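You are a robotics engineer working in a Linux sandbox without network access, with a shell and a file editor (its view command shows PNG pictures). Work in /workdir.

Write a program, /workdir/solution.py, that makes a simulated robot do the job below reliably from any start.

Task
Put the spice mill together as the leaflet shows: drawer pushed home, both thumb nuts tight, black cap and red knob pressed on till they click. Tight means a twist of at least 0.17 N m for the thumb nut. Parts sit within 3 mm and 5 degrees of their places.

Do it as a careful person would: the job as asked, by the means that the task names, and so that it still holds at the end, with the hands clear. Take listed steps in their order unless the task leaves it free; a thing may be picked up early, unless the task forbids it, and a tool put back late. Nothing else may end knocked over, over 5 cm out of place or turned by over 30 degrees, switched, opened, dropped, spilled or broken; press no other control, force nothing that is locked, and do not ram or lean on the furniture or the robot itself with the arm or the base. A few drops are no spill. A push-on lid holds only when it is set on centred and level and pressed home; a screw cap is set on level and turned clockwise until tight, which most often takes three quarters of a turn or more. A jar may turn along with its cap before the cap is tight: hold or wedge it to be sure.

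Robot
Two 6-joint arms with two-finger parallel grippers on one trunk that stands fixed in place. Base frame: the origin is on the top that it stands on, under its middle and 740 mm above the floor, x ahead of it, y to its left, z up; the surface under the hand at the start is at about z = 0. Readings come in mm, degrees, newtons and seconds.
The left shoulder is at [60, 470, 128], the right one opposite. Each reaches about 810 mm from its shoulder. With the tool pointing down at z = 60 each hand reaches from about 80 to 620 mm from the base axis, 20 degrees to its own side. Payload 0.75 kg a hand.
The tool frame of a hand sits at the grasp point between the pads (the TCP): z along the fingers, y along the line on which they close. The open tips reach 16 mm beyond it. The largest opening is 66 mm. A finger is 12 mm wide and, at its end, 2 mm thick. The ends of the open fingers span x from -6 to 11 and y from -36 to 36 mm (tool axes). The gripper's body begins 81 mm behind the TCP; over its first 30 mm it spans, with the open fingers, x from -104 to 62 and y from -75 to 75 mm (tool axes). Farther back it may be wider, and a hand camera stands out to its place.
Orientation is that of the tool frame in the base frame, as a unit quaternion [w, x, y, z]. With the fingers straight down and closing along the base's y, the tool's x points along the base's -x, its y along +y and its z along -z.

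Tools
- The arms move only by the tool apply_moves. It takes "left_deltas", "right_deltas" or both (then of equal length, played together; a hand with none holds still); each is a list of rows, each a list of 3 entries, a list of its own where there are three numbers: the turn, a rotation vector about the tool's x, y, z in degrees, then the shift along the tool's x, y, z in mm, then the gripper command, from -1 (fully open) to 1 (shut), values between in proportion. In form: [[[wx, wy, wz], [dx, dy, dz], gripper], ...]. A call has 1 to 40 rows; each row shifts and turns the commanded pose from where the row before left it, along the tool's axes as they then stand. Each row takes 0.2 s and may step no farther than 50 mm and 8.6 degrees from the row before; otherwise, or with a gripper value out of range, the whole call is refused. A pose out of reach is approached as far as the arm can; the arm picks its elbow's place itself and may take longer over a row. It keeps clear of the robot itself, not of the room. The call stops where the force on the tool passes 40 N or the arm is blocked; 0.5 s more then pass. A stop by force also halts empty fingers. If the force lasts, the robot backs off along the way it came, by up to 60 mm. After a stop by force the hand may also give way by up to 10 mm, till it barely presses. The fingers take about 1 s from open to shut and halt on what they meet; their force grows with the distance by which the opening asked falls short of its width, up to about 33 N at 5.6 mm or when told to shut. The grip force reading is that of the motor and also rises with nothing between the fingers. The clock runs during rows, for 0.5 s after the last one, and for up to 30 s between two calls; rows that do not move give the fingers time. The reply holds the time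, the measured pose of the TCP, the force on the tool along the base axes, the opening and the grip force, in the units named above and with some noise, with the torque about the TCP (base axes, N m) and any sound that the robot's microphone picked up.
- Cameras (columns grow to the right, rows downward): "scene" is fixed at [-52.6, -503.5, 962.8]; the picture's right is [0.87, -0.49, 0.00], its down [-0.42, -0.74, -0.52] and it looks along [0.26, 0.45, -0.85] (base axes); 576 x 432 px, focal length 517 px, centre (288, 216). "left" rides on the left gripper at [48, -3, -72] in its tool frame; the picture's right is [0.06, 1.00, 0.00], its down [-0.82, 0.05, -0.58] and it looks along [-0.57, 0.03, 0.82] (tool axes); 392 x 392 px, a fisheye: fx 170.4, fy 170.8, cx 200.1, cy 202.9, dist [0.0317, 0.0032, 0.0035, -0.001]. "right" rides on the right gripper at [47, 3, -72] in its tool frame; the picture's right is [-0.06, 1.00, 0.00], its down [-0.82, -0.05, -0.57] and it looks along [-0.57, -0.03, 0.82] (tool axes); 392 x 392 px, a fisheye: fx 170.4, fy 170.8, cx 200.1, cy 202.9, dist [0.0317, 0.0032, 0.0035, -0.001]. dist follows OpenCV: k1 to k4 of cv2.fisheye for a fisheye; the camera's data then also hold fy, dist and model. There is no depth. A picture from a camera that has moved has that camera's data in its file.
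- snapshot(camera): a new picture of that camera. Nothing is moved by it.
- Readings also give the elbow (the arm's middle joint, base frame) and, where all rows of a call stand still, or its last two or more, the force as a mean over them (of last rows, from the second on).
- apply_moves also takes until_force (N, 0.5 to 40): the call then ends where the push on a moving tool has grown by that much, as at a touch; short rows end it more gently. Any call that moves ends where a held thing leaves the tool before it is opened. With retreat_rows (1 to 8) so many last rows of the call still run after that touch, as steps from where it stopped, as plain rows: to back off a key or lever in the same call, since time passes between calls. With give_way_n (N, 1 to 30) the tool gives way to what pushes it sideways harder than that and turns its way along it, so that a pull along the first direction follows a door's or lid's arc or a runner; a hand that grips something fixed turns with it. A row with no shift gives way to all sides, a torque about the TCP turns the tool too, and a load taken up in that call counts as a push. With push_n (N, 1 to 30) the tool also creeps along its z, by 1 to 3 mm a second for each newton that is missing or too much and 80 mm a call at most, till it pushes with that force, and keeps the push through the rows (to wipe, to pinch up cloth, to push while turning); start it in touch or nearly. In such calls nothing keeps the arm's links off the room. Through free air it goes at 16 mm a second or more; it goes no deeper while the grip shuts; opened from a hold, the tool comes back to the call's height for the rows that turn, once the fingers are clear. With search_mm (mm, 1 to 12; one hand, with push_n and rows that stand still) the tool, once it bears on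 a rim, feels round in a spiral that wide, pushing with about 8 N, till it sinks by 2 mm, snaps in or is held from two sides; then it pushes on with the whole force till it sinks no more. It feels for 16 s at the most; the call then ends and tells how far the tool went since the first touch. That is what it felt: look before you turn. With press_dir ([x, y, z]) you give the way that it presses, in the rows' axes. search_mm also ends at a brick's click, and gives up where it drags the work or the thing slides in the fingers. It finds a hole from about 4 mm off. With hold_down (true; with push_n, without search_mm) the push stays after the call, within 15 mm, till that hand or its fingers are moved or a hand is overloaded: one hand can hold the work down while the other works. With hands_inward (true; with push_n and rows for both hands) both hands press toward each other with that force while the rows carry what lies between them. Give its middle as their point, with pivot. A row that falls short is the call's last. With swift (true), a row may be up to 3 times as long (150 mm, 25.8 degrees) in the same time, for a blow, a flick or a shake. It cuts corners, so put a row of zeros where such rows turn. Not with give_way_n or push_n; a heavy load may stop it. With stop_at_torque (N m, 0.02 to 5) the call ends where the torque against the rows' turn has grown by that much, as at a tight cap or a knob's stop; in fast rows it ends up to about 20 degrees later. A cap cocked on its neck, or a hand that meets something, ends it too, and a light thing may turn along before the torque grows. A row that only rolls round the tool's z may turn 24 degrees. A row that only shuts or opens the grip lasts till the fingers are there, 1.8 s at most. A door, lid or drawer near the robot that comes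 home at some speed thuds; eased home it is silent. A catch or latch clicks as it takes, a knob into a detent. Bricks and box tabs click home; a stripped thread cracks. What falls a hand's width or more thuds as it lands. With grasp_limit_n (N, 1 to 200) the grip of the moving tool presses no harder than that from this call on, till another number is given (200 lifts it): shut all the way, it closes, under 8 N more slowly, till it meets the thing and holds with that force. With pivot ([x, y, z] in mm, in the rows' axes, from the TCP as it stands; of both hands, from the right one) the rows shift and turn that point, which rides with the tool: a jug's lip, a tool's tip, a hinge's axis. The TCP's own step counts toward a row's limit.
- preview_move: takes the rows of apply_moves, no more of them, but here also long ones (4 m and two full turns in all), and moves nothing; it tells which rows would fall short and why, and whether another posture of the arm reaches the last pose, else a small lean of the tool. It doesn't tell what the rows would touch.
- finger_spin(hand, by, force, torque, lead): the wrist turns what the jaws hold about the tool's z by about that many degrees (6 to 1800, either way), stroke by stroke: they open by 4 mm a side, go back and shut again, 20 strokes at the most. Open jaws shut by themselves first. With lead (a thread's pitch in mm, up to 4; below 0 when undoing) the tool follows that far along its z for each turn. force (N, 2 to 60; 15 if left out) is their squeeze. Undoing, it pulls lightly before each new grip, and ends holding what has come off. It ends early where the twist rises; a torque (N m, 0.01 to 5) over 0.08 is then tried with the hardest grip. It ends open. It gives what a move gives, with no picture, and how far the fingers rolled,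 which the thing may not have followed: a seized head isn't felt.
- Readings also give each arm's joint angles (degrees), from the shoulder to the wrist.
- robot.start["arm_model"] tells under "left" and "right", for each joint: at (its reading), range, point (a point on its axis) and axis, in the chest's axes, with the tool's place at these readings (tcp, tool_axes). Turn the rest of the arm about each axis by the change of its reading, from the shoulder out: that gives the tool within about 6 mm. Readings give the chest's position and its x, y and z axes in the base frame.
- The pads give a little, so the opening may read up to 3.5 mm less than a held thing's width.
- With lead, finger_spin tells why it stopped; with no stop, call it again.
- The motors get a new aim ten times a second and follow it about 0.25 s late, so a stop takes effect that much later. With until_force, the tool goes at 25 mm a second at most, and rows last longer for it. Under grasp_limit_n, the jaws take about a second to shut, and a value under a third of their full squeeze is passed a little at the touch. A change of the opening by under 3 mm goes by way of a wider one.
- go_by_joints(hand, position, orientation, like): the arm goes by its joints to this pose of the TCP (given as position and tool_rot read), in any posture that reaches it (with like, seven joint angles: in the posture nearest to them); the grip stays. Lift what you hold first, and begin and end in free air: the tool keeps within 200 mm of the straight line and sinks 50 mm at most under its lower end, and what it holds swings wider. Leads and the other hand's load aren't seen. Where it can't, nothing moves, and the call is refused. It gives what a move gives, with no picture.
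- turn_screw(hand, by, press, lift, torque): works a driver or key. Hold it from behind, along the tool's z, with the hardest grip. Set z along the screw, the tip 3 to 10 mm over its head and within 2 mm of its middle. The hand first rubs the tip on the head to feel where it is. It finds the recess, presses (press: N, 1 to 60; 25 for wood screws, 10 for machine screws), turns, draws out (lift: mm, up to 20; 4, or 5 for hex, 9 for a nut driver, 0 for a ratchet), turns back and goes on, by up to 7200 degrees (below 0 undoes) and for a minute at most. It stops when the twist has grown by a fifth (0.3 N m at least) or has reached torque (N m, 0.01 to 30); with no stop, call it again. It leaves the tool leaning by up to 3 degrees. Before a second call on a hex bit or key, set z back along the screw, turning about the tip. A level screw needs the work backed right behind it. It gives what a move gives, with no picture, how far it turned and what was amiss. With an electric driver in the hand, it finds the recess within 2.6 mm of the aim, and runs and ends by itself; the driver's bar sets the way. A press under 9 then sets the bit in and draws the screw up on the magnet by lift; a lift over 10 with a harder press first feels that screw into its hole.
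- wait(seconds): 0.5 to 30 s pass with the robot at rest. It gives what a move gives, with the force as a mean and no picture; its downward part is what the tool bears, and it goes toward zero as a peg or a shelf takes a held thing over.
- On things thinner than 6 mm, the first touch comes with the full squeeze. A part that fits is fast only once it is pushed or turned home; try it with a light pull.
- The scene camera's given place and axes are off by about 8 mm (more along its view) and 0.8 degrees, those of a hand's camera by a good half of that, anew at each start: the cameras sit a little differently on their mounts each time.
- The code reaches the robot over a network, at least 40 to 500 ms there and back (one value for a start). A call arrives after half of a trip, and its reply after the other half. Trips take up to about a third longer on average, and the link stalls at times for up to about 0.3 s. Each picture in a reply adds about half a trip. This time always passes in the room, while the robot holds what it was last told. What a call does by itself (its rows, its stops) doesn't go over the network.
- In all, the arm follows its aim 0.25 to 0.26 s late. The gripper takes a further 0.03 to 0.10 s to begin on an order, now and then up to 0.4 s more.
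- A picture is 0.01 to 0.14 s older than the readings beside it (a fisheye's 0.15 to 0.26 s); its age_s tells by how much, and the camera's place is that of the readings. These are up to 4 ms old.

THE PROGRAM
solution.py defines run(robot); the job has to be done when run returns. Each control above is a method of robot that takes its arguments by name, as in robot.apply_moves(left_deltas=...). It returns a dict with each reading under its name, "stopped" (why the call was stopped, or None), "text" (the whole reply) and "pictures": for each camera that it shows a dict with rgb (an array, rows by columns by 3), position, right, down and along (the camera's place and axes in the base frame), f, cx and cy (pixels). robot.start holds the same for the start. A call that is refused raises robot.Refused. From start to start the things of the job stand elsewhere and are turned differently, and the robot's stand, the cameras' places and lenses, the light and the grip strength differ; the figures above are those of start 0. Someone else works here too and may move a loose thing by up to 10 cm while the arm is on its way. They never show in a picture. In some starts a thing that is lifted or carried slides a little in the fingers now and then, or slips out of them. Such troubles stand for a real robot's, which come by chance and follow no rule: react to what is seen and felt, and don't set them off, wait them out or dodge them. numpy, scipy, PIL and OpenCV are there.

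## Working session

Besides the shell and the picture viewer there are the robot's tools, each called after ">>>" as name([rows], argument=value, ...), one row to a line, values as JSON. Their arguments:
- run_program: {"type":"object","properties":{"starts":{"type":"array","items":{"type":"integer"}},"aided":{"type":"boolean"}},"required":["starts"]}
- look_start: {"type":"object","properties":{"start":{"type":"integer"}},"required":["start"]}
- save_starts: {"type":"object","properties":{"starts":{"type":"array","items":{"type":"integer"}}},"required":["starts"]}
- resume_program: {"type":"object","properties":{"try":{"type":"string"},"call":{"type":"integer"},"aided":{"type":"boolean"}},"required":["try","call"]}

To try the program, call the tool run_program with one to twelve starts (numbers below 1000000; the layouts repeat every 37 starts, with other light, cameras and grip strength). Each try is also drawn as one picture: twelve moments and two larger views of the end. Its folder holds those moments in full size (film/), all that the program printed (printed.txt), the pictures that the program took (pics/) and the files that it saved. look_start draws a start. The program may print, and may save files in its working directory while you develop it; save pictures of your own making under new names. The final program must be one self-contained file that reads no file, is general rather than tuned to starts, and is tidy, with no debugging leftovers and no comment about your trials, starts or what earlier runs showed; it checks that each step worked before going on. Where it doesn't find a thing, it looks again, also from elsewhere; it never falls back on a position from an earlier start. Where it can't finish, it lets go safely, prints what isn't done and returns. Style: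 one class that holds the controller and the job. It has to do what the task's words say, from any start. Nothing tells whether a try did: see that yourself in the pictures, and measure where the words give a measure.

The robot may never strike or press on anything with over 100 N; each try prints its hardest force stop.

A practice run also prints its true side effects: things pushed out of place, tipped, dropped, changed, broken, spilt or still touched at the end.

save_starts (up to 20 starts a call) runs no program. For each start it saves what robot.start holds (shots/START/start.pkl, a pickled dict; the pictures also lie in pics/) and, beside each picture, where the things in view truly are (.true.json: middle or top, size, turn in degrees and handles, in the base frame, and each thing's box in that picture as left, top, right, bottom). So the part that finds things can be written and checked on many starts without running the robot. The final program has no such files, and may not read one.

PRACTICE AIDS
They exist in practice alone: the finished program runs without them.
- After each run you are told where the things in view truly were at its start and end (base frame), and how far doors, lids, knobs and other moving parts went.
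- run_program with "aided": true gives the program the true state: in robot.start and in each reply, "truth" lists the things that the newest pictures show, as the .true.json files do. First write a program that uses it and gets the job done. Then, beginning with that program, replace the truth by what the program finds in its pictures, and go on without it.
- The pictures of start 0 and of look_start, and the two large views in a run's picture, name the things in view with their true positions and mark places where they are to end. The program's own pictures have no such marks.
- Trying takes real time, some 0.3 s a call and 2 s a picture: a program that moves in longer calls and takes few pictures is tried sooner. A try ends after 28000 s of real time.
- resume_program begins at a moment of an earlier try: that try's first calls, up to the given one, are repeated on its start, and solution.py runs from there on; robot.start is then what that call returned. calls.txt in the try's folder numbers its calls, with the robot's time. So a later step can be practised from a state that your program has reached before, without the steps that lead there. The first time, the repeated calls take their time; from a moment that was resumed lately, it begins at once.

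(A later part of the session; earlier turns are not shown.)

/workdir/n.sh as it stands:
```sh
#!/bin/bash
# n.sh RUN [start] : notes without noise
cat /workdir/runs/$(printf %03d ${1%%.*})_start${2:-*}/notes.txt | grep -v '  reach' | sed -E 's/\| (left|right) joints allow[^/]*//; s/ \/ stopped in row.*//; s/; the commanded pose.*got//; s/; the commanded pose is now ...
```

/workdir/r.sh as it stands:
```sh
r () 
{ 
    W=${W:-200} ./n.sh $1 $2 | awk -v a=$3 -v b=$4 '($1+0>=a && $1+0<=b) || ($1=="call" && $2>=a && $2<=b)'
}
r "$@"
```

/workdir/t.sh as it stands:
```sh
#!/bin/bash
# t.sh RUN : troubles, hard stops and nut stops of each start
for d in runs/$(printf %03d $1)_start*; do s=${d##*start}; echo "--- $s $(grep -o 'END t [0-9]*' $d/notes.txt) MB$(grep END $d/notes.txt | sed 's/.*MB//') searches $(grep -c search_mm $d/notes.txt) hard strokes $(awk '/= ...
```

>>> run_program(starts=[39,41,44,48,50,51], aided=true)

```text
start 39: the program ran to its end; ended at 1331 s after 736 calls; force stops 0; side effects: none; picture: runs/045_start39/film.png
truly, at the start (base frame, mm): spice mill body middle [359.0, 20.0, 74.0], turned 43.0 degrees; mill drawer middle [228.0, 264.0, 34.0], turned 69.0 degrees; ring burr middle [244.0, 436.0, 21.0], turned -156.0 degrees; burr spindle middle [421.0, 241.0, 67.0], turned -100.0 degrees; copper hopper middle [469.0, 318.0, 40.0], turned 115.0 degrees; mill bridge middle [381.0, 363.0, 29.0], turned -100.0 degrees; spacer collar middle [278.0, -388.0, 19.0], turned -121.0 degrees; mill crank middle [303.0, -125.0, 11.0], turned -178.0 degrees; thumb nut middle [445.0, -383.0, 7.0], turned 17.0 degrees; thumb nut middle [450.0, -332.0, 7.0], turned 102.0 degrees; spindle cap middle [172.0, -158.0, 8.0],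 turned -88.0 degrees; crank knob middle [142.0, -225.0, 11.0], turned -140.0 degrees; mill crank board middle [299.0, -292.0, 5.0], turned -103.0 degrees; spice mill leaflet middle [609.0, 7.0, 133.0], turned -89.0 degrees; mill works board middle [359.0, 323.0, 12.0], turned -100.0 degrees
truly, at the end (base frame, mm): spice mill body middle [358.0, 27.0, 74.0], turned 49.0 degrees; mill drawer middle [349.0, 35.0, 33.0], turned 49.0 degrees; ring burr middle [337.0, 46.0, 80.0], turned 49.0 degrees; burr spindle middle [337.0, 45.0, 117.0], turned -129.0 degrees; copper hopper middle [337.0, 46.0, 104.0], turned -153.0 degrees; mill bridge middle [337.0, 46.0, 131.0], turned 49.0 degrees; mill crank middle [359.0, 73.0, 161.0], turned 51.0 degrees; thumb nut middle [310.0, 14.0, 142.0], turned -57.0 degrees; thumb nut middle [365.0, 77.0, 142.0], turned -110.0 degrees; spindle cap middle [337.0, 45.0, 176.0], turned -154.0 degrees; crank knob middle [382.0, 101.0, 172.0], turned -109.0 degrees; shipping label middle [245.0, 620.0, 75.0], turned -90.0 degrees; label feeder middle [271.0, 620.0, 38.0], turned -90.0 degrees; mill works board middle [359.0, 323.0, 12.0], turned -100.0 degrees; mill crank board middle [299.0, -292.0, 5.0], turned -103.0 degrees
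The spice mill is put together.

start 41: the program ran to its end; ended at 1585 s after 1040 calls; force stops 0; side effects: none; picture: runs/045_start41/film.png
truly, at the start (base frame, mm): spice mill body middle [360.0, -44.0, 74.0], turned -166.0 degrees; mill drawer middle [190.0, 139.0, 26.0], turned -69.0 degrees; ring burr middle [236.0, 413.0, 17.0], turned 99.0 degrees; burr spindle middle [416.0, 189.0, 67.0], turned -95.0 degrees; copper hopper middle [309.0, 118.0, 23.0], turned 152.0 degrees; mill bridge middle [367.0, 307.0, 29.0], turned -95.0 degrees; spacer collar middle [292.0, -290.0, 19.0], turned 51.0 degrees; mill crank middle [444.0, -425.0, 17.0], turned 162.0 degrees; thumb nut middle [320.0, -187.0, 7.0], turned -147.0 degrees; thumb nut middle [471.0, -313.0, 7.0], turned -81.0 degrees; spindle cap middle [289.0, -338.0, 18.0], turned -99.0 degrees; crank knob middle [217.0, -196.0, 18.0], turned -25.0 degrees; mill crank board middle [340.0, -310.0, 5.0], turned -90.0 degrees; mill works board middle [348.0, 266.0, 12.0], turned -95.0 degrees; spice mill leaflet middle [616.0, -22.0, 133.0], turned -90.0 degrees
truly, at the end (base frame, mm): spice mill body middle [363.0, -43.0, 74.0], turned -164.0 degrees; mill drawer middle [367.0, -54.0, 33.0], turned -164.0 degrees; ring burr middle [371.0, -70.0, 80.0], turned -74.0 degrees; burr spindle middle [371.0, -69.0, 117.0], turned -73.0 degrees; copper hopper middle [372.0, -70.0, 104.0], turned 8.0 degrees; mill bridge middle [371.0, -69.0, 131.0], turned 15.0 degrees; spacer collar middle [372.0, -69.0, 144.0], turned -10.0 degrees; mill crank middle [338.0, -78.0, 161.0], turned -164.0 degrees; thumb nut middle [330.0, -81.0, 142.0], turned 110.0 degrees; thumb nut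 middle [411.0, -58.0, 142.0], turned 121.0 degrees; spindle cap middle [371.0, -68.0, 176.0], turned -137.0 degrees; crank knob middle [303.0, -88.0, 172.0], turned 78.0 degrees; shipping label middle [245.0, 570.0, 75.0], turned -90.0 degrees; label feeder middle [271.0, 570.0, 38.0], turned -90.0 degrees; mill crank board middle [340.0, -310.0, 5.0], turned -90.0 degrees; mill works board middle [349.0, 266.0, 12.0], turned -95.0 degrees
The spice mill is put together.

start 44: the program ran to its end; ended at 1518 s after 896 calls; force stops 0; side effects: none; picture: runs/045_start44/film.png
truly, at the start (base frame, mm): spice mill body middle [263.0, -43.0, 74.0], turned 49.0 degrees; mill drawer middle [190.0, 188.0, 31.0], turned 149.0 degrees; ring burr middle [428.0, 67.0, 13.0], turned -22.0 degrees; burr spindle middle [393.0, 180.0, 67.0], turned -97.0 degrees; copper hopper middle [479.0, 352.0, 30.0], turned -116.0 degrees; mill bridge middle [347.0, 300.0, 29.0], turned -97.0 degrees; spacer collar middle [473.0, -428.0, 9.0], turned 3.0 degrees; mill crank middle [352.0, -321.0, 21.0], turned -166.0 degrees; thumb nut middle [326.0, -267.0, 17.0], turned -103.0 degrees; thumb nut middle [505.0, -263.0, 7.0], turned -16.0 degrees; spindle cap middle [465.0, -277.0, 8.0], turned 3.0 degrees; crank knob middle [221.0, -282.0, 18.0], turned -147.0 degrees; mill crank board middle [339.0, -326.0, 5.0], turned -88.0 degrees; spice mill leaflet middle [581.0, 4.0, 133.0], turned -87.0 degrees; mill works board middle [327.0, 259.0, 12.0], turned -97.0 degrees
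truly, at the end (base frame, mm): spice mill body middle [275.0, -38.0, 74.0], turned 57.0 degrees; mill drawer middle [266.0, -31.0, 33.0], turned 57.0 degrees; ring burr middle [251.0, -23.0, 80.0], turned -33.0 degrees; burr spindle middle [252.0, -23.0, 117.0], turned -124.0 degrees; copper hopper middle [251.0, -24.0, 104.0], turned 138.0 degrees; mill bridge middle [252.0, -23.0, 131.0], turned -122.0 degrees; mill crank middle [271.0, 7.0, 162.0], turned 58.0 degrees; thumb nut middle [229.0, -58.0, 142.0], turned -123.0 degrees; thumb nut middle [274.0, 12.0, 142.0], turned 16.0 degrees; spindle cap middle [253.0, -22.0, 176.0], turned 61.0 degrees; crank knob middle [290.0, 38.0, 172.0], turned 121.0 degrees; shipping label middle [245.0, 570.0, 75.0], turned -90.0 degrees; label feeder middle [271.0, 570.0, 38.0], turned -90.0 degrees; mill crank board middle [339.0, -326.0, 5.0], turned -88.0 degrees; mill works board middle [327.0, 259.0, 12.0], turned -97.0 degrees
The spice mill is put together.

start 48: the program ran to its end; ended at 1186 s after 727 calls; force stops 0; side effects: none; picture: runs/045_start48/film.png
truly, at the start (base frame, mm): spice mill body middle [350.0, 7.0, 74.0], turned -65.0 degrees; mill drawer middle [225.0, 165.0, 18.0], turned 88.0 degrees; ring burr middle [207.0, 445.0, 17.0], turned -56.0 degrees; burr spindle middle [415.0, 250.0, 67.0], turned -90.0 degrees; copper hopper middle [196.0, 358.0, 23.0], turned 166.0 degrees; mill bridge middle [355.0, 363.0, 29.0], turned -90.0 degrees; spacer collar middle [305.0, -128.0, 9.0], turned -146.0 degrees; mill crank middle [245.0, -403.0, 11.0], turned -32.0 degrees; thumb nut middle [267.0, -250.0, 17.0], turned 19.0 degrees; thumb nut middle [325.0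, -418.0, 7.0], turned -163.0 degrees; spindle cap middle [448.0, -223.0, 8.0], turned -101.0 degrees; crank knob middle [292.0, -300.0, 28.0], turned 13.0 degrees; mill crank board middle [340.0, -260.0, 5.0], turned -90.0 degrees; mill works board middle [340.0, 320.0, 12.0], turned -90.0 degrees; spice mill leaflet middle [592.0, -46.0, 133.0], turned -90.0 degrees
truly, at the end (base frame, mm): spice mill body middle [351.0, 7.0, 74.0], turned -64.0 degrees; mill drawer middle [361.0, 12.0, 33.0], turned -65.0 degrees; ring burr middle [376.0, 19.0, 80.0], turned 25.0 degrees; burr spindle middle [376.0, 19.0, 117.0], turned -64.0 degrees; copper hopper middle [376.0, 18.0, 104.0], turned -71.0 degrees; mill bridge middle [376.0, 18.0, 131.0], turned 117.0 degrees; spacer collar middle [376.0, 19.0, 145.0], turned 2.0 degrees; mill crank middle [391.0, -13.0, 161.0], turned -64.0 degrees; thumb nut middle [357.0, 57.0, 142.0], turned -155.0 degrees; thumb nut middle [394.0, -19.0, 142.0], turned 13.0 degrees; spindle cap middle [377.0, 18.0, 176.0], turned -118.0 degrees; crank knob middle [407.0, -46.0, 171.0], turned 84.0 degrees; mill works board middle [340.0, 320.0, 12.0], turned -90.0 degrees; mill crank board middle [340.0, -260.0, 5.0], turned -90.0 degrees
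The spice mill is put together.

start 50: the program ran to its end; ended at 1501 s after 816 calls; force stops 0; side effects: none; picture: runs/045_start50/film.png
truly, at the start (base frame, mm): spice mill body middle [288.0, -13.0, 74.0], turned 144.0 degrees; mill drawer middle [254.0, 419.0, 33.0], turned -144.0 degrees; ring burr middle [211.0, 196.0, 17.0], turned -20.0 degrees; burr spindle middle [420.0, 221.0, 67.0], turned -90.0 degrees; copper hopper middle [202.0, 324.0, 27.0], turned 51.0 degrees; mill bridge middle [359.0, 334.0, 29.0], turned -90.0 degrees; spacer collar middle [483.0, -134.0, 9.0], turned -23.0 degrees; mill crank middle [407.0, -356.0, 18.0], turned -107.0 degrees; thumb nut middle [428.0, -164.0, 7.0], turned -20.0 degrees; thumb nut middle [242.0, -388.0, 7.0], turned 94.0 degrees; spindle cap middle [436.0, -232.0, 8.0], turned -91.0 degrees; crank knob middle [203.0, -211.0, 18.0], turned -12.0 degrees; mill crank board middle [336.0, -247.0, 5.0], turned -87.0 degrees; spice mill leaflet middle [610.0, 17.0, 133.0], turned -90.0 degrees; mill works board middle [344.0, 290.0, 12.0], turned -90.0 degrees
truly, at the end (base frame, mm): spice mill body middle [283.0, -14.0, 74.0], turned 147.0 degrees; mill drawer middle [277.0, -24.0, 33.0], turned 147.0 degrees; ring burr middle [268.0, -37.0, 80.0], turned 147.0 degrees; burr spindle middle [268.0, -37.0, 117.0], turned 147.0 degrees; copper hopper middle [269.0, -38.0, 104.0], turned -150.0 degrees; mill bridge middle [269.0, -37.0, 131.0], turned 147.0 degrees; spacer collar middle [268.0, -37.0, 144.0], turned -31.0 degrees; mill crank middle [239.0, -18.0, 162.0], turned 145.0 degrees; thumb nut middle [233.0, -14.0, 142.0], turned 166.0 degrees; thumb nut middle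 [303.0, -60.0, 142.0], turned -128.0 degrees; spindle cap middle [268.0, -37.0, 176.0], turned 81.0 degrees; crank knob middle [209.0, 3.0, 172.0], turned 33.0 degrees; shipping label middle [245.0, 620.0, 75.0], turned -90.0 degrees; label feeder middle [271.0, 620.0, 38.0], turned -90.0 degrees; mill works board middle [344.0, 290.0, 12.0], turned -90.0 degrees; mill crank board middle [336.0, -247.0, 5.0], turned -87.0 degrees
truly, parts that move: second window handle turns from 0 (shut) to 90 (open) degrees: 0 at the start, 0 to 0 on the way, 0 at the end
The spice mill is put together.

start 51: the program ran to its end; ended at 1447 s after 917 calls; force stops 0; side effects: none; picture: runs/045_start51/film.png
truly, at the start (base frame, mm): spice mill body middle [328.0, -38.0, 74.0], turned -106.0 degrees; mill drawer middle [143.0, 254.0, 28.0], turned 71.0 degrees; ring burr middle [459.0, 296.0, 13.0], turned 43.0 degrees; burr spindle middle [366.0, 222.0, 67.0], turned -99.0 degrees; copper hopper middle [294.0, 101.0, 23.0], turned 105.0 degrees; mill bridge middle [324.0, 342.0, 29.0], turned -99.0 degrees; spacer collar middle [424.0, -389.0, 9.0], turned 13.0 degrees; mill crank middle [144.0, -75.0, 11.0], turned -166.0 degrees; thumb nut middle [378.0, -302.0, 12.0], turned -43.0 degrees; thumb nut middle [429.0, -316.0, 7.0], turned 20.0 degrees; spindle cap middle [324.0, -234.0, 18.0], turned -144.0 degrees; crank knob middle [154.0, -183.0, 18.0], turned 103.0 degrees; mill crank board middle [292.0, -260.0, 5.0], turned -91.0 degrees; spice mill leaflet middle [556.0, 34.0, 133.0], turned -91.0 degrees; mill works board middle [302.0, 302.0, 12.0], turned -99.0 degrees
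truly, at the end (base frame, mm): spice mill body middle [331.0, -42.0, 74.0], turned -104.0 degrees; mill drawer middle [342.0, -45.0, 33.0], turned -105.0 degrees; ring burr middle [357.0, -49.0, 80.0], turned 76.0 degrees; burr spindle middle [357.0, -49.0, 117.0], turned -106.0 degrees; copper hopper middle [357.0, -49.0, 104.0], turned 119.0 degrees; mill bridge middle [357.0, -48.0, 131.0], turned 76.0 degrees; spacer collar middle [357.0, -49.0, 145.0], turned -56.0 degrees; mill crank middle [347.0, -82.0, 161.0], turned -105.0 degrees; thumb nut middle [368.0, -8.0, 142.0], turned 73.0 degrees; thumb nut middle [347.0, -89.0, 142.0], turned 29.0 degrees; spindle cap middle [356.0, -49.0, 176.0], turned 15.0 degrees; crank knob middle [338.0, -117.0, 171.0], turned 59.0 degrees; mill works board middle [302.0, 302.0, 12.0], turned -99.0 degrees; mill crank board middle [292.0, -260.0, 5.0], turned -91.0 degrees
The spice mill is put together.
```

```bash
cd /workdir; ./t.sh 45; for s in 39 44; do grep "spacer inspect" runs/045_start$s/notes.txt | cut -c1-170; done
```

```text
--- 39 END t 1331 MB 483 searches 3 hard strokes 3/5 3/6 
142 p54 285s TROUBLE the drawer does not go into its slot
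158 p58 305s TROUBLE the drawer does not go into its slot
--- 41 END t 1585 MB 505 searches 3 hard strokes 3/30 3/20 
801 p181 1272s TROUBLE the crank has turned in the fingers
923 p209 1430s TROUBLE the fingers missed the black cap
--- 44 END t 1518 MB 493 searches 7 hard strokes 3/3 3/4 
229 p76 457s TROUBLE the ring burr comes down beside its seat
263 p86 544s TROUBLE the ring burr does not go down
289 p92 597s TROUBLE the ring burr slipped out of the fingers
--- 48 END t 1186 MB 482 searches 4 hard strokes 3/4 3/3 
138 p52 264s TROUBLE the fingers came down on something
--- 50 END t 1501 MB 482 searches 1 hard strokes 3/5 3/9 
683 p177 1261s TROUBLE the black cap is no longer there
740 p202 1364s TROUBLE the black cap is nowhere to be seen
--- 51 END t 1447 MB 561 searches 4 hard strokes 3/3 3/3 
123 p49 244s TROUBLE the drawer does not go into its slot
293 p91 468s TROUBLE the bridge slipped out of the fingers
370 p114 583s TROUBLE the thumb nut is not on the mill
MEMORY 561 plan
528 p144 850s TROUBLE the thumb nut comes down beside its seat
545 p149 874s TROUBLE the thumb nut comes down beside its seat
 call 564 {} / heard: thud
571 p157 913s TROUBLE the thumb nut is not on the mill
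610 p151 1109s spacer inspect 0.55 [-1.51 -0.02  1.77  0.72 -1.01 -0.53] true[ -0.8   0.9 144. ] y117 t0
718 p185 1277s spacer inspect 0.56 [ 0.76 -0.09  0.95  0.5   1.18 -0.09] true[ -0.5   0.8 144. ] y163 t0
```

```bash
cd /workdir; W=175 bash r.sh 45 51 345 372 | grep -v "check\|close_in"; echo ...; W=175 bash r.sh 45 51 500 625 | grep -v "check\|close_in\|stroke\|recentre"
```

```text
347 p106 548s thumb nut shut 23.60 @[ 426.9 -313.8 7.6] t3.8 err[-2. 2. 1.] T0
349 p107 550s thumb nut held 0.40 held[ 4.3 -0.3 10.2] ax[ 2.3 -0.3] 
351 p108 556s thumb nut measure 0.44 0.34 [-0.58 -0.35 30.12] [-0.8 0.19 0.52] held[ 4.4 -0.1 10. ] ax[ 2.4 -0.3] true[ 39.1 -2.3 175. ] y-18 t1
355 p109 560s thumb nut measure 0.45 0.32 [-0.43 0.99 -0.55] [-0.35 0.57 -0.11] held[ 4.4 -0.1 10. ] ax[ 2.6 -0.3] true[ 39.3 -3.3 160. ] y-19 t1
359 p110 565s thumb nut measure 0.43 0.31 [-0.21 0.14 -0.22] [-0.03 0.02 0.11] held[ 4.5 -0.1 9.9] ax[ 2.7 -0.3] true[ 40. -2.1 160. ] y-19 t0
361 p111 567s thumb nut measure 0.31 0.31 [0.57 1.81 1.25] [ 0.34 -0.58 0.22] held[ 4.1 -0.5 10.7] ax[ 2.7 -0.3] true[ 37.1 -2.8 153. ] y-7 t16
365 p112 570s thumb nut inspect 0.08 [-0.36 -1.04 -4.41 0.46 -0.19 0. ] true[ 26. -3.5 147. ] y-66 t90
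368 p113 578s thumb nut inspect 0.15 [ 0.12 -0.19 3.44 -0.27 0.47 -0.01] true[ 26. -3.5 147. ] y-66 t90
370 p114 583s thumb nut inspect 0.08 [-0.08 -0.55 -2.04 0.34 -0.08 -0.06] true[ 26. -3.5 147. ] y-66 t90
370 p114 583s TROUBLE the thumb nut is not on the mill
...
500 p135 805s thumb nut inspect 0.47 [ 1.7 1.9 -0.1 -0.07 1.44 -0.05] true[ 41.5 0.4 142. ] y133 t0
500 p135 805s plan 5.24 right True 30.00
511 p138 822s thumb nut shut 22.10 @[ 374.4 -300. 13.6] t63.5 err[-4. 2. 2.] T64
513 p139 823s thumb nut held 0.58 held[ 4.6 0. 10.1] ax[-28.1 -0.2] true[ 41.5 0.4 142. ] y133 t0
515 p140 830s thumb nut measure 0.46 0.28 [-1.57 -3.78 27.91] [-1.33 0.18 -0.76] held[ 4.7 -0. 9.5] ax[-29.6 -0.3] true[-45.1 0.4 170. ] y172 t2 true[ 41.5 0.4 142. ] y133 t0
519 p141 834s thumb nut measure 0.51 0.29 [-0.82 0.64 0.64] [-0.32 -0.48 -0.06] held[4.8 0. 9.3] ax[-29.8 -0.3] true[-45.1 -3.7 158. ] y173 t1 true[ 41.5 0.4 142. ] y133 t0
523 p142 838s thumb nut measure 0.51 0.28 [-0. 0.34 0.31] [0.15 0.37 0.07] held[ 4.9 -0. 9.2] ax[-29.8 -0.3] true[-46.1 -3.9 157. ] y173 t1 true[ 41.5 0.4 142. ] y133 t0
525 p143 840s thumb nut measure 0.48 0.28 [0.31 0.6 7.26] [-0.76 -1.1 0.06] held[4.8 0. 9.3] ax[-29.8 -0.3] true[-46.1 -3.9 155. ] y173 t2 true[ 41.5 0.4 142. ] y133 t0
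 call 526 {'push_n': 8, 'search_mm': 3} STOP r2: it sank and bears again, or is held from two sides / the right tool went since the first touch: [0.3, 5.4, -4.7]
528 p144 850s thumb nut measure 0.40 0.26 [ 6.29 -0.32 2.98] [-1.63 0.64 -0.77] held[ 4.5 -0. 9.1] ax[-32.8 -0.3] true[-50.9 -5.2 150. ] y173 t3 true[ 41.5 0.4 142. ] y133 t0
528 p144 850s TROUBLE the thumb nut comes down beside its seat
532 p145 853s thumb nut measure 0.44 0.28 [-1.81 1.12 26.57] [ 1.25 -0.29 0.07] held[4.8 0. 8.5] ax[-32.8 -1.1] true[-45.1 -3.7 168. ] y173 t0 true[ 41.5 0.4 142. ] y133 t0
536 p146 858s thumb nut measure 0.42 0.28 [ 1.06 -0.27 0.18] [ 0.07 0.2 -0.25] held[4.9 0.1 8.5] ax[-33.2 -0.9] true[-47.3 -3.2 157. ] y173 t1 true[ 41.5 0.4 142. ] y133 t0
540 p147 863s thumb nut measure 0.40 0.29 [-0.27 0.52 0.34] [0.14 0.65 0.34] held[5. 0.1 8.3] ax[-33.3 -0.7] true[-46.1 -3.9 157. ] y174 t1 true[ 41.5 0.4 142. ] y133 t0
 call 541 {'until_force': np.float64(11.584212036980837)} STOP r4: FORCE
542 p148 865s thumb nut measure 0.42 0.28 [ 1.41 -0.31 7.48] [-0.69 -0.02 -0.38] held[5. 0. 8.1] ax[-34.4 -0.5] true[-48.2 -3.5 155. ] y173 t2 true[ 41.5 0.4 142. ] y133 t0
 call 543 {'push_n': 8, 'search_mm': 3} STOP r2: it sank and bears again, or is held from two sides / the right tool went since the first touch: [0.6, 4.4, -5.5]
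545 p149 874s wide 0.29 0.35 0.49
545 p149 874s thumb nut measure 0.29 0.29 [ 7.2 -1.67 2.58] [-1.06 1.79 -0.37] held[4.6 0.2 7.9] ax[-36.8 -1.1] true[-53.3 -3.7 150. ] y173 t6 true[ 41.5 0.4 142. ] y133 t0
545 p149 874s TROUBLE the thumb nut comes down beside its seat
549 p150 878s wide 0.33 0.31 0.49
549 p150 878s thumb nut measure 0.33 0.31 [ 0.37 -0.03 27.16] [-0.49 0.85 -0.2 ] held[4.6 0.1 8.1] ax[-37.4 -0.7] true[-47.3 -3.2 169. ] y173 t3 true[ 41.5 0.4 142. ] y133 t0
553 p151 883s thumb nut measure 0.35 0.29 [-0.9 -0. -1.47] [-0.13 2.35 -0.13] held[ 4.5 -0. 8. ] ax[-38.9 -0.4] true[-46.3 -3. 156. ] y173 t2 true[ 41.5 0.4 142. ] y133 t0
557 p152 887s thumb nut measure 0.37 0.30 [-0.39 -0.22 0.67] [-0.25 0.66 0.07] held[ 4.3 -0. 8.1] ax[-39.1 -0.1] true[-46.3 -3. 158. ] y173 t1 true[ 41.5 0.4 142. ] y133 t0
559 p153 889s wide 0.33 0.35 0.49
559 p153 889s thumb nut measure 0.33 0.29 [ 3.7 -1.73 7.09] [-0.59 -1.72 -1.13] held[ 4.4 -0.1 8. ] ax[-39.4 -0. ] true[-49.5 -2.7 155. ] y173 t2 true[ 41.5 0.4 142. ] y133 t0
 call 560 {'push_n': 8, 'search_mm': 3} STOP r2: it sank and bears again, or is held from two sides / the right tool went since the first touch: [0.4, 3.3, -5.8]
562 p154 899s wide 0.14 0.23 0.49
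562 p154 899s thumb nut measure 0.23 0.32 [ 4.02 -2.44 2.89] [-0.36 4.43 -1.85] held[ 4.8 -0. 6.3] ax[-44.6 0.1] true[-52.6 -2.5 150. ] y172 t6 true[ 41.5 0.4 142. ] y133 t0
 call 564 {} / heard: thud
566 p155 904s thumb nut inspect 0.13 [ 0.26 0.6 -3.22 -0.42 -0.12 0.05] true[ 41.5 0.4 142. ] y133 t0
569 p156 909s thumb nut inspect 0.06 [ 1.53 0.27 -1.71 -0.31 0.22 -0.05] true[ 41.5 0.4 142. ] y133 t0
571 p157 913s thumb nut inspect 0.12 [ 0.25 0.37 -2.82 -0.87 0.17 -0.02] true[ 41.5 0.4 142. ] y133 t0
571 p157 913s TROUBLE the thumb nut is not on the mill
575 p158 922s thumb nut first -0.08 @[355. -21.7 147.4] t86.2 err[ 8. 68. 5.] T0
581 p161 931s thumb nut first -0.01 @[317.9 351.2 28.8] t64.0 err[217. 113. 17.] T90
584 p162 940s thumb nut first 0.19 @[316. -5.1 25.6] t89.2 err[ -31. 85. -116.] T0
586 p163 944s thumb nut second -0.03 @[322.2 0.5 18.4] t29.9 err[ -25. 91. -124.] T0
623 p180 995s thumb nut first 0.28 @[ 94.7 240.9 12.5] t90.5 err[-6. 3. 0.] T90
625 p181 999s thumb nut second 0.34 @[ 94.7 240.2 10.6] t88.9 err[-6. 2. -1.] T90
625 p181 999s plan 13.70 left True -50.00
```

```bash
cd /workdir; W=175 bash r.sh 45 44 205 300 | grep -v "check\|close_in"; echo ...; W=150 bash r.sh 45 50 675 775 | grep -v "close_in"
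```

```text
205 p70 394s ring burr measure 0.15 0.34 [-0.41 -0.1 -0.81] [-0.04 -0.04 -0.8 ] held[-3. -0.1 0.7] ax[2.2 0.8] true[ 2. 0.7 127. ] y108 t2
212 p71 404s wide 0.13 0.12 0.21
212 p71 404s ring burr measure 0.13 0.35 [ 0.28 -1.12 2.18] [-0.06 0.16 -0.4 ] held[-2.9 -0.1 0.6] ax[2.1 0.8] true[ 1.2 0.1 93. ] y109 t2
219 p72 414s wide 0.13 0.14 0.21
219 p72 414s ring burr measure 0.13 0.35 [-0.33 0.01 -0.73] [-0.3 -0.16 0.67] held[-2.8 -0.1 0.3] ax[1.7 0.8] true[ 2.7 1.4 90. ] y110 t2
 call 220 {'until_force': np.float64(9.567586415293555)} STOP r4: FORCE
221 p73 416s wide 0.12 0.13 0.21
221 p73 416s ring burr measure 0.12 0.34 [-1.1 -0.03 13.34] [-0.78 -0.21 2.58] held[-3. -0.2 0.3] ax[1.4 0.9] true[ 3.5 2. 88. ] y110 t2
 call 222 {'push_n': 8, 'search_mm': 3} / the left tool went since the first touch: [0.3, -2.2, -1.1]
224 p74 435s wide 0.14 0.14 0.21
224 p74 435s ring burr measure 0.14 0.34 [ 2.55 -2.32 11.54] [-1.22 -0.73 -0.09] held[-2.7 -0.5 0.5] ax[1.4 0.9] true[ 1.9 -0.7 86. ] y112 t1
 call 225 {'until_force': np.float64(15.513078174197627)} STOP r7: FORCE
226 p75 438s wide 0.14 0.14 0.21
226 p75 438s ring burr measure 0.14 0.32 [ 2.86 -2.37 11.86] [-1.14 -1.31 -0.46] held[-2.6 -0.8 0.1] ax[1.3 0.9] true[ 1.2 0.1 86. ] y112 t0
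 call 227 {'push_n': 8, 'search_mm': 3} / the left tool went since the first touch: [-1.2, -1.8, 0.1]
229 p76 457s wide 0.12 0.14 0.21
229 p76 457s ring burr measure 0.12 0.32 [ 3.14 -4.34 12.53] [-2.36 -1.31 -0.51] held[-3.2 -1. -0.5] ax[1.5 1. ] true[-0.2 0.2 86. ] y113 t0
229 p76 457s TROUBLE the ring burr comes down beside its seat
233 p77 462s ring burr measure 0.17 0.35 [-0.91 0.73 63.71] [ 0.16 0.16 -1.88] held[-4.6 -0.3 -1. ] ax[1.7 0.7] true[ 3.5 2. 137. ] y114 t3
237 p78 468s ring burr measure 0.16 0.34 [ 0.27 0.31 -0.76] [ 0.07 0.05 -1.89] held[-4.9 -0.2 -0.5] ax[1.8 0.6] true[ 2. 0.7 126. ] y115 t3
241 p79 472s ring burr measure 0.18 0.33 [-0.28 -0.76 -0.11] [-0.01 0.38 0.41] held[-5. -0.3 -0.4] ax[1.9 0.5] true[ 1.3 1.5 127. ] y117 t3
248 p80 480s wide 0.14 0.15 0.21
248 p80 480s ring burr measure 0.14 0.35 [ 0.44 0.46 -0.84] [-0.3 0.39 -0.23] held[-5.1 -0.5 -0.3] ax[1.7 0.5] true[ 2.7 1.4 90. ] y117 t3
250 p81 484s wide 0.15 0.15 0.21
250 p81 484s ring burr measure 0.15 0.35 [ 1.77 -2.24 10.41] [-0.52 -1.14 -3.08] held[-4.6 -0. 1.6] ax[2. 0.2] true[ 0.5 -0.6 86. ] y117 t0
 call 251 {'push_n': 8, 'search_mm': 3} / the left tool went since the first touch: [-1.2, 0.4, 0.7]
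253 p82 503s ring burr measure 0.16 0.34 [ 0.97 -2. 11.64] [ 0.21 -2.57 -0.75] held[-4.9 -0.2 0.9] ax[2.3 0.1] true[ 1.3 1.5 87. ] y122 t1
255 p83 505s ring burr measure 0.17 0.36 [ 1.71 -2.16 10.97] [-0.19 -0.9 -2.63] held[-5.1 -0.3 1. ] ax[ 2.7 -0.1] true[ 0.6 0.8 86. ] y123 t0
 call 256 {'push_n': 8, 'search_mm': 3} / the left tool went since the first touch: [-0.2, -0.9, 0.1]
258 p84 523s ring burr measure 0.16 0.36 [ 1.4 -2.27 11.84] [-0.69 0.4 -1.81] held[-6.4 -0.4 0.2] ax[ 2.7 -0.2] true[ 0.6 0.8 86. ] y129 t1
260 p85 525s ring burr measure 0.16 0.36 [ 1.49 -2.11 11.44] [-0.67 -1.13 -1.54] held[-6.7 -0.3 0.4] ax[ 3.2 -0.2] true[ 0.6 0.8 86. ] y130 t1
 call 261 {'push_n': 8, 'search_mm': 3} / the left tool went since the first touch: [-1.9, -1.8, 0.2]
263 p86 544s wide 0.14 0.15 0.21
263 p86 544s ring burr measure 0.14 0.38 [ 0.77 -4.07 11.36] [-0.01 -2.04 1.98] held[-7.4 -0.2 0.9] ax[ 3.6 -0.3] true[-1.5 1.7 87. ] y134 t2
263 p86 544s TROUBLE the ring burr does not go down
267 p87 555s ring burr measure 0.18 0.35 [-0.85 -0.18 62.25] [0.41 0.27 1.29] held[-9.1 -0. 3.5] ax[ 3.8 -0.3] true[ -0.3 -1.3 141. ] y-48 t2
271 p88 559s ring burr measure 0.19 0.33 [ 0.39 -0.32 -0.26] [-0.03 -0.32 3.02] held[-9.2 -0.1 3.5] ax[ 3.7 -0.1] true[ -0.2 0.2 131. ] y-49 t2
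278 p89 567s ring burr measure 0.20 0.33 [-0.06 -1.17 -0.18] [-0.07 -0.47 2.51] held[-9.2 -0.1 3.6] ax[3.6 0.1] true[ 1.2 0.1 131. ] y-52 t2
282 p90 572s ring burr measure 0.19 0.34 [-0.4 -0.21 -3.29] [-0.06 -0.13 1.84] held[-9.3 -0. 3.7] ax[3.6 0.2] true[ 0.5 -0.6 128. ] y-54 t2
286 p91 576s ring burr measure 0.21 0.35 [ 0.3 -0.54 -1.57] [ 0.21 -0.21 0.44] held[-9.8 0.1 4.3] ax[3.4 0.3] true[ 0.6 0.8 95. ] y-56 t3
288 p92 579s ring burr measure 0.24 0.34 [-0.49 -1.01 7.04] [0.06 0.39 0.75] held[-9.3 -0.1 4.7] ax[3. 0.3] true[ 0.5 -0.6 86. ] y-57 t1
 call 289 {'push_n': 8, 'search_mm': 3} / the left tool went since the first touch: [4.3, 8.6, -0.1]
289 p92 597s TROUBLE the ring burr slipped out of the fingers
295 p93 604s ring burr first 0.47 @[250.8 -18.5 91.8] t0.6 err[4. 3. 5.] T2 y1
297 p94 611s ring burr second 0.55 @[250.5 -18.7 91. ] t1.2 err[3. 3. 4.] T2 y0
297 p94 611s plan 2.76 left True -10.00
...
680 p176 1252s crank crank 0.69 0.20 -2.26 true[ 34.4 -1.6 161. ] y0 t4
680 p176 1252s plan 7.92 left False 45.00
683 p177 1261s black cap check 0.10 @[363.7 297.1 28.3] t85.9 err[-72. 529. 20.] T0
683 p177 1261s TROUBLE the black cap is no longer there
688 p178 1271s crank crank 0.70 0.21 -1.07 true[ 34.4 -1.6 161. ] y0 t4
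692 p179 1281s black cap first -0.08 @[347.1 312.4 32. ] t7.8 err[-89. 544. 24.] T0
698 p182 1292s black cap first 0.04 @[266.6 64.4 25.3] t59.8 err[-169. 296. 17.] T0
733 p199 1347s black cap first -0.02 @[ 428.6 -252.6 5.5] t77.7 err[-64. 1. -2.] T0
735 p200 1351s black cap first -0.02 @[ 427.3 -248.4 10.7] t77.4 err[-66. 6. 3.] T0
738 p201 1358s black cap first 0.20 @[273.8 83.1 22.4] t110.3 err[-219. 337. 14.] T0
740 p202 1364s black cap second 0.11 @[276.1 85.2 15.2] t88.1 err[-217. 339. 7.] T0
740 p202 1364s TROUBLE the black cap is nowhere to be seen
744 p203 1371s crank crank 0.84 0.38 -1.88 true[ 34.4 -1.6 161. ] y0 t4
```

```bash
cd /workdir; wc -l src/*.py; cat mk.sh; cat ed.py; cat src/p_job.py
```

```text
    95 src/a_geom.py
   132 src/b_shape.py
    39 src/c_arm.py
   192 src/d_vis.py
    76 src/e_hand.py
   126 src/f_parts.py
   333 src/g_move.py
   207 src/h_survey.py
   252 src/i_find.py
   197 src/j_plan.py
   238 src/k_pick.py
   119 src/l_fit.py
   156 src/m_screw.py
    73 src/n_drawer.py
   211 src/p_job.py
    38 src/x1.py
    35 src/x10.py
    41 src/x2.py
    65 src/x3.py
    33 src/x4.py
    14 src/x5.py
    15 src/x6.py
    16 src/x7.py
     5 src/x8.py
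     5 src/x9.py
    57 src/x_base.py
    99 src/x_log.py
  2869 total
#!/bin/bash
# mk.sh TAIL... : concatenates the final pieces and the given dev pieces
cd /workdir/src; cat [a-w]_*.py "$@" > ../solution.py; python3 -m py_compile ../solution.py
"""rep(file, old, new): exact single replacement in src/"""
def rep(f,a,b):
    import glob
    p=glob.glob(f'/workdir/src/{f}*.py')[0]; s=open(p).read()
    assert s.count(a)==1,(f,s.count(a),a[:60]); open(p,'w').write(s.replace(a,b))
def cut(f,a,b,new):
    """replaces from the start of a up to the start of b (None: the end)"""
    import glob
    p=glob.glob(f'/workdir/src/{f}*.py')[0]; s=open(p).read()
    assert s.count(a)==1,(f,s.count(a),a); i=s.index(a); j=len(s) if b is None else s.index(b,i+1); open(p,'w').write(s[:i]+new+s[j:])

    # ------------------------------------------------------------ the job

    def set_on(self, part):
        """Puts a part on the mill from above; the knob and the cap are pressed till they click."""
        arm, goal = self.fetch(part)
        self.bring(arm, part, goal)
        self.lower(arm, part, goal)
        for force in (9, 15, 22):
            if part.clicks and not self.clicked:
                self.press(arm, force, [pose()] * 12)
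                if not self.clicked:
                    self.way_left(arm, part, goal)
        if part.clicks and not self.clicked and self.whim < 1:
            raise Trouble('the %s does not click' % part.name)
        part.done = part.clicks and self.clicked
        self.leave(arm, part, goal)
        if part.done:
            return
        proud = self.inspect(self.look(arm), part, part.sits, part.rest + 4.5)
        if part.form is NUT and proud < -0.5:
            part.seated, part.place = False, part.place @ part.flips[0]
            raise Trouble('the %s is upside down and slides down its stud' % part.name)
        if proud > part.rest + 4.5:
            part.seated = False
            raise Trouble('the %s does not sit right' % part.name)

    def check_stud(self, nut):
        """Notes a nut that has got away as seated if it is on its stud; the thread may hold it."""
        self.look_for(nut)
        place = nut.place
        if (norm(apply(place, NUT.middle) - apply(self.seat_of(nut), 11 * Z)) < 14
                and not 30 < tilt_of(place) < 150):
            with suppress(Trouble):
                proud = self.inspect(self.peer(place[:3, 3], 60), nut, nut.seat)
                if (-1 if tilt_of(place) > 90 else -3) < proud < nut.rest + 4.5:
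                    return
            nut.place, nut.seated, nut.lost = place, False, False

    def press_home(self, part):
        """Presses on top of a part with the shut fingers till it clicks."""
        top = apply(part.sits, part.form.high * Z)
        arm, stance = self.stance_at(top + 2 * Z, range(0, 360, 30), (0, 10, 20), 0, [part],
                                     (PAD_X, 0, TIP))
        self.clicked = False
        self.straddle(arm, stance, 0)
        for force in (12, 20, 30):
            if not self.clicked:
                self.press(arm, force, [pose()] * 12)
        part.done = self.clicked
        self.lift(arm)
        if not part.done:
            self.inspect(self.peer(apply(part.place, part.form.middle), 70), part, part.seat)
            raise Trouble('the %s does not click' % part.name)

    def find_crank(self):
        """Looks which way the crank points."""
        view, crank = None, self.part(CRANK)
        for _ in range(4):
            view = self.peer(apply(self.fixtures['mill'].place @ crank.sits, (25, 0, 15)), 60, view)
            self.fit_mill(view, 5)
            if self.fit_crank(view):
                return self.crank_heading()
        raise Trouble('the crank is not seen on the spindle')

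    def square_crank(self):
        """Turns the crank back to its mark by its knob, if it has moved off."""
        crank, knob = self.part(CRANK), self.part(KNOB)
        mark = apply(DROOPING_CRANK @ KNOB_ON_CRANK, knob.usual_hold['grip'])
        crank.done = False
        for count in range(10):
            yaw = self.find_crank()
            if abs(yaw) < 1.5 + 0.3 * count:
                crank.done = True
                return
            if abs(yaw) > 10:
                twist = -np.clip(yaw, -30, 30)
                self.pinch(rot(Z * yaw) @ mark, range(0, 360, 30), 40, [knob], twist)
            else:
                twist = -yaw
                self.pinch(mark, (0, 180), 40 + 2.5 * abs(yaw), [knob])
            self.turn_crank(yaw + twist)
        raise Trouble('the crank does not stay at its mark')

    def install(self, part):
        """Does the leaflet's step for a part, or what is left of it."""
        form = part.form
        if form is NUT and part.lost:
            self.check_stud(part)
        if form is CRANK and not part.seated and len(self.free_arms()) == 2:
            self.square_spindle()
        if form is BRIDGE and part.offered:
            if part.lost:
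                self.look_for(part)
            self.right_spindle()
        if part.clicks:
            with suppress(Trouble):
                self.find_crank()
        if not part.seated:
            (self.slide_in if form is DRAWER else self.set_on)(part)
        if form is DRAWER:
            self.push_home(part)
        elif form is NUT:
            self.screw_down(part)
        elif form is CRANK:
            self.turn_crank(self.crank_heading())
        elif part.clicks and not part.done:
            self.press_home(part)
        part.done = True

    def check_drawer(self):
        drawer = self.part(DRAWER)
        drawer.done = False
        if self.drawer_gap(drawer) > 2.5:
            self.push_home(drawer)
        drawer.done = True

    def put_aside(self):
        """Sets down what the hands hold, if need be with the fingertips on the table."""
        for arm in self.arms:
            for slack in (0, 12, None):
                if arm.holding is None:
                    break
                if slack is None:
                    raise Trouble('there is no room for the %s' % arm.holding.name)
                move = self.aside_move(arm, arm.holding, inv(arm.holding.held) @ shift(z=-slack))
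                if np.isfinite(move.cost):
                    self.take_turn(arm)
                    self.set_down(arm, arm.holding, move.goal)

    def way_up(self, arm):
        """How far a hand has to rise to be clear; a part may be threaded on the mill."""
        part = arm.holding
        if part is not None and part.stops:
            x, y, z = (inv(self.seat_of(part)) @ self.tool_at(arm) @ part.held)[:3, 3]
            if np.hypot(x, y) < 30:
                return max(part.stops[0] + 14 - z, 10)
        return 45 * (self.tool_at(arm)[2, 3] < 225)

    def raise_hands(self):
        """Opens the fingers where they are shut on something fixed, and lifts hands that are low."""
        for arm in filter(self.way_up, self.arms):
            self.relax(arm)
            if arm.holding is None and arm.grip == 1:
                self.set_opening(arm, min(arm.width + 9, 66))
            self.lift(arm, self.way_up(arm))

    def withdraw(self):
        self.mill_lost = False
        self.raise_hands()
        self.put_aside()
        for arm in sorted(self.arms, key=lambda arm: arm.side * self.tool_at(arm)[1, 3]):
            self.park(arm)

    def recover(self, regrip):
        """Gets the hands clear after a trouble, and finds the mill if it has been moved."""
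        held = [arm.holding for arm in self.arms if arm.holding is not None]
        for part in held:
            part.holder = None
        self.raise_hands()
        if self.mill_lost:
            self.find_mill()
        if any(part.askew or regrip and part.form is not SPINDLE for part in held):
            self.put_aside()

    def persist(self, step, *things):
        """Does a step, and tries it again from where a trouble has left things."""
        for attempt in range(ATTEMPTS):
            self.whim = 0.5 * attempt
            for arm in self.arms:
                arm.reluctance = self.random.uniform(0, max(attempt - 1, 0))
            try:
                if attempt:
                    self.recover(attempt % 3 == 0)
                return step(*things)
            except (Trouble, self.robot.Refused, ValueError, cv2.error) as trouble:
                self.note('TROUBLE', str(trouble))
                reason = str(trouble)
        raise Trouble(reason)

    def prepare_table(self):
        self.persist(self.survey)
        self.persist(self.find_parts)
        self.views = []
        self.share_out_nuts()
        for part in self.parts[1:]:
            self.persist(self.clear_the_way, part)

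    def build(self):
        for part in self.parts:
            if not part.done:
                self.persist(self.install, part)
        self.persist(self.square_crank)
        self.persist(self.check_drawer)

    def run(self):
        try:
            self.prepare_table()
            self.build()
        except Trouble as trouble:
            print('Stopped, because %s.' % trouble)
        try:
            self.persist(self.withdraw)
        except Trouble as trouble:
            print('The hands are not clear, because %s.' % trouble)
        undone = [part.name for part in self.parts if not part.done]
        print('Not done: %s.' % ', '.join(undone) if undone else 'The spice mill is put together.')


def run(robot):
    MillAssembler(robot).run()
```

```bash
cd /workdir; cat src/l_fit.py
```

```text
    # ------------------------------------------------------------ fitting parts on

    def tool_for(self, part, goal):
        """The tool's pose that has the held part at a goal, which is given from its seat."""
        return self.seat_of(part) @ goal @ inv(part.held)

    def measure(self, arm, part, goal, slack=2.0):
        """Looks where the held part is; gives its pose against a goal."""
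        view = self.look(arm)
        if part.form is SPINDLE:
            a = self.fit_slide(view, part)
            if a < 0.045 and part.holder is not None:
                raise Trouble('the spindle has shifted in the fingers')
        else:
            a = self.fit_held(view, part, slack / 2)
            part.askew = a < (0.4 if part.form is BRIDGE else 0.25) * part.usual_fit
        b = self.fit_mill(view, slack)
        if part.form is KNOB:
            self.fit_pin(view, part)
        miss = inv(self.seat_of(part) @ goal) @ self.tool_at(arm) @ part.held
        self.note('measure', (a, b, miss[:3, 3], rotvec(miss)), part)
        return miss

    def check_straight(self, arm, part, goal):
        """Measures as above, and sees to it that the part has not turned in the fingers."""
        miss = self.measure(arm, part, goal)
        if part.askew or tilt_of(miss) > 13:
            part.askew = part.form is not SPINDLE
            raise Trouble('the %s has turned in the fingers' % part.name)
        return miss

    def align(self, arm, part, goal, within, onward=-Z, point=0 * Z):
        """Brings a point of the held part in line with a goal, by eye."""
        for _ in range(3):
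            self.reach(arm, self.tool_for(part, goal), self.seat_of(part)[:3, :3] @ onward, 1.2,
                       apply(part.held, point))
            miss = self.check_straight(arm, part, goal)
            if norm(np.cross(apply(miss, point) - point, onward)) < within and norm(rotvec(miss)) < 1.8:
                return

    def press(self, arm, force, steps=(pose(),) * 2, **options):
        """Pushes straight down."""
        reply = self.send(arm, steps, push_n=force,
                          press_dir=(-self.tool_at(arm)[2, :3]).tolist(), **options)
        self.relax(arm)
        return reply

    def way_left(self, arm, part, goal):
        """Looks how far the held part is over a goal, and that it is going on straight."""
        miss = self.check_straight(arm, part, goal)
        if norm(miss[:2, 3]) > 5:
            raise Trouble('the %s comes down beside its seat' % part.name)
        return miss[2, 3]

    def lower(self, arm, part, goal):
        """Lowers the held part onto its seat, and feels for the way where it catches.

        The eye judges height poorly, so a part that will sink no more is given its leeway.
        """
        goal, self.clicked, part.offered = goal @ shift(z=part.rest), False, True
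        margins = [1.8 if part.form is NUT else 3, 3, 3] + [LEEWAY.get(part.name, 3)] * 3
        for count, margin in enumerate(margins + margins[-2:] * (part.form is BRIDGE)):
            if count % 2:
                self.press(arm, 8, search_mm=3)
            else:
                self.go_on(arm, self.tool_for(part, goal @ shift(z=-3)),
                           until_force=min(7 + 1.5 * norm(arm.force), 38))
            if self.clicked and part.clicks or self.way_left(arm, part, goal) < margin:
                return
        raise Trouble('the %s does not go down' % part.name)

    def bring(self, arm, part, goal):
        if part.form is SPINDLE and part.holder is None:
            self.park(arm)
            a = self.fit_held(self.look(arm), part, 3.0)
            self.note('parked', a, part)
        self.travel(arm, self.tool_for(part, goal @ shift(z=part.stops[0] + 14)))
        self.measure(arm, part, goal, 5)
        for stop in part.stops:
            self.align(arm, part, goal @ shift(z=stop + 3), 0.6 if part.width < 30 else 0.9)

    def fit_seated(self, view, part, goal, reach):
        """Measures how a part sits near its goal on the mill; says whether it is seen there."""
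        part.sits, part.seated = goal, True
        self.fit_mill(view, 3, part)
        if part.form is KNOB:
            self.fit_crank(view)
            goal = part.seat
        mill, out = self.fixtures['mill'].place, way_out(part)
        back, item = inv(view.camera) @ mill, (view, part.form, self.covers(view.camera, [part]))
        found = max((fit_edges([item], lambda x: [back @ nudge(goal, x)],
                               np.r_[1 + 0.5 * reach * np.abs(out), 1.5, 1.5, 5], (2, 1.5, 1.2, 1.2),
                               np.r_[way * out, 0, 0, 0]) for way in range(0, reach + 1, 3)),
                    key=lambda fit: fit.score - 0.006 * min(abs(fit.x[:3] @ out), 6))
        part.sits = nudge(goal, found.x)
        self.move_mill(mill)
        self.note('inspect', (found.score, found.x), part)
        return found.score > {'spindle': 0.125, 'thumb nut': 0.2}.get(part.name, 0.15)

    def inspect(self, view, part, goal, most=np.inf, reach=6):
        """How far a part stands out of its seat; if it is not seen, or seems to stand out by
        more than most, it is also looked at from elsewhere."""
        top, seen = apply(self.fixtures['mill'].place @ goal, part.form.high * Z), []
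        for looks_left in (2, 1, 0):
            if self.fit_seated(view, part, goal, reach):
                seen.append((part.sits - part.seat)[:3, 3] @ way_out(part))
            if seen and (seen[-1] < most or len(seen) == 2 or not looks_left):
                return min(seen)
            if looks_left:
                view = self.peer(top, 60, view)
        part.seated, part.lost = False, True
        raise Trouble('the %s is not on the mill' % part.name)

    def leave(self, arm, part, goal):
        """Lets go of a part on the mill."""
        self.release(arm, part)
        part.sits, part.seated = part.seat @ goal, True
        self.lift(arm)
```

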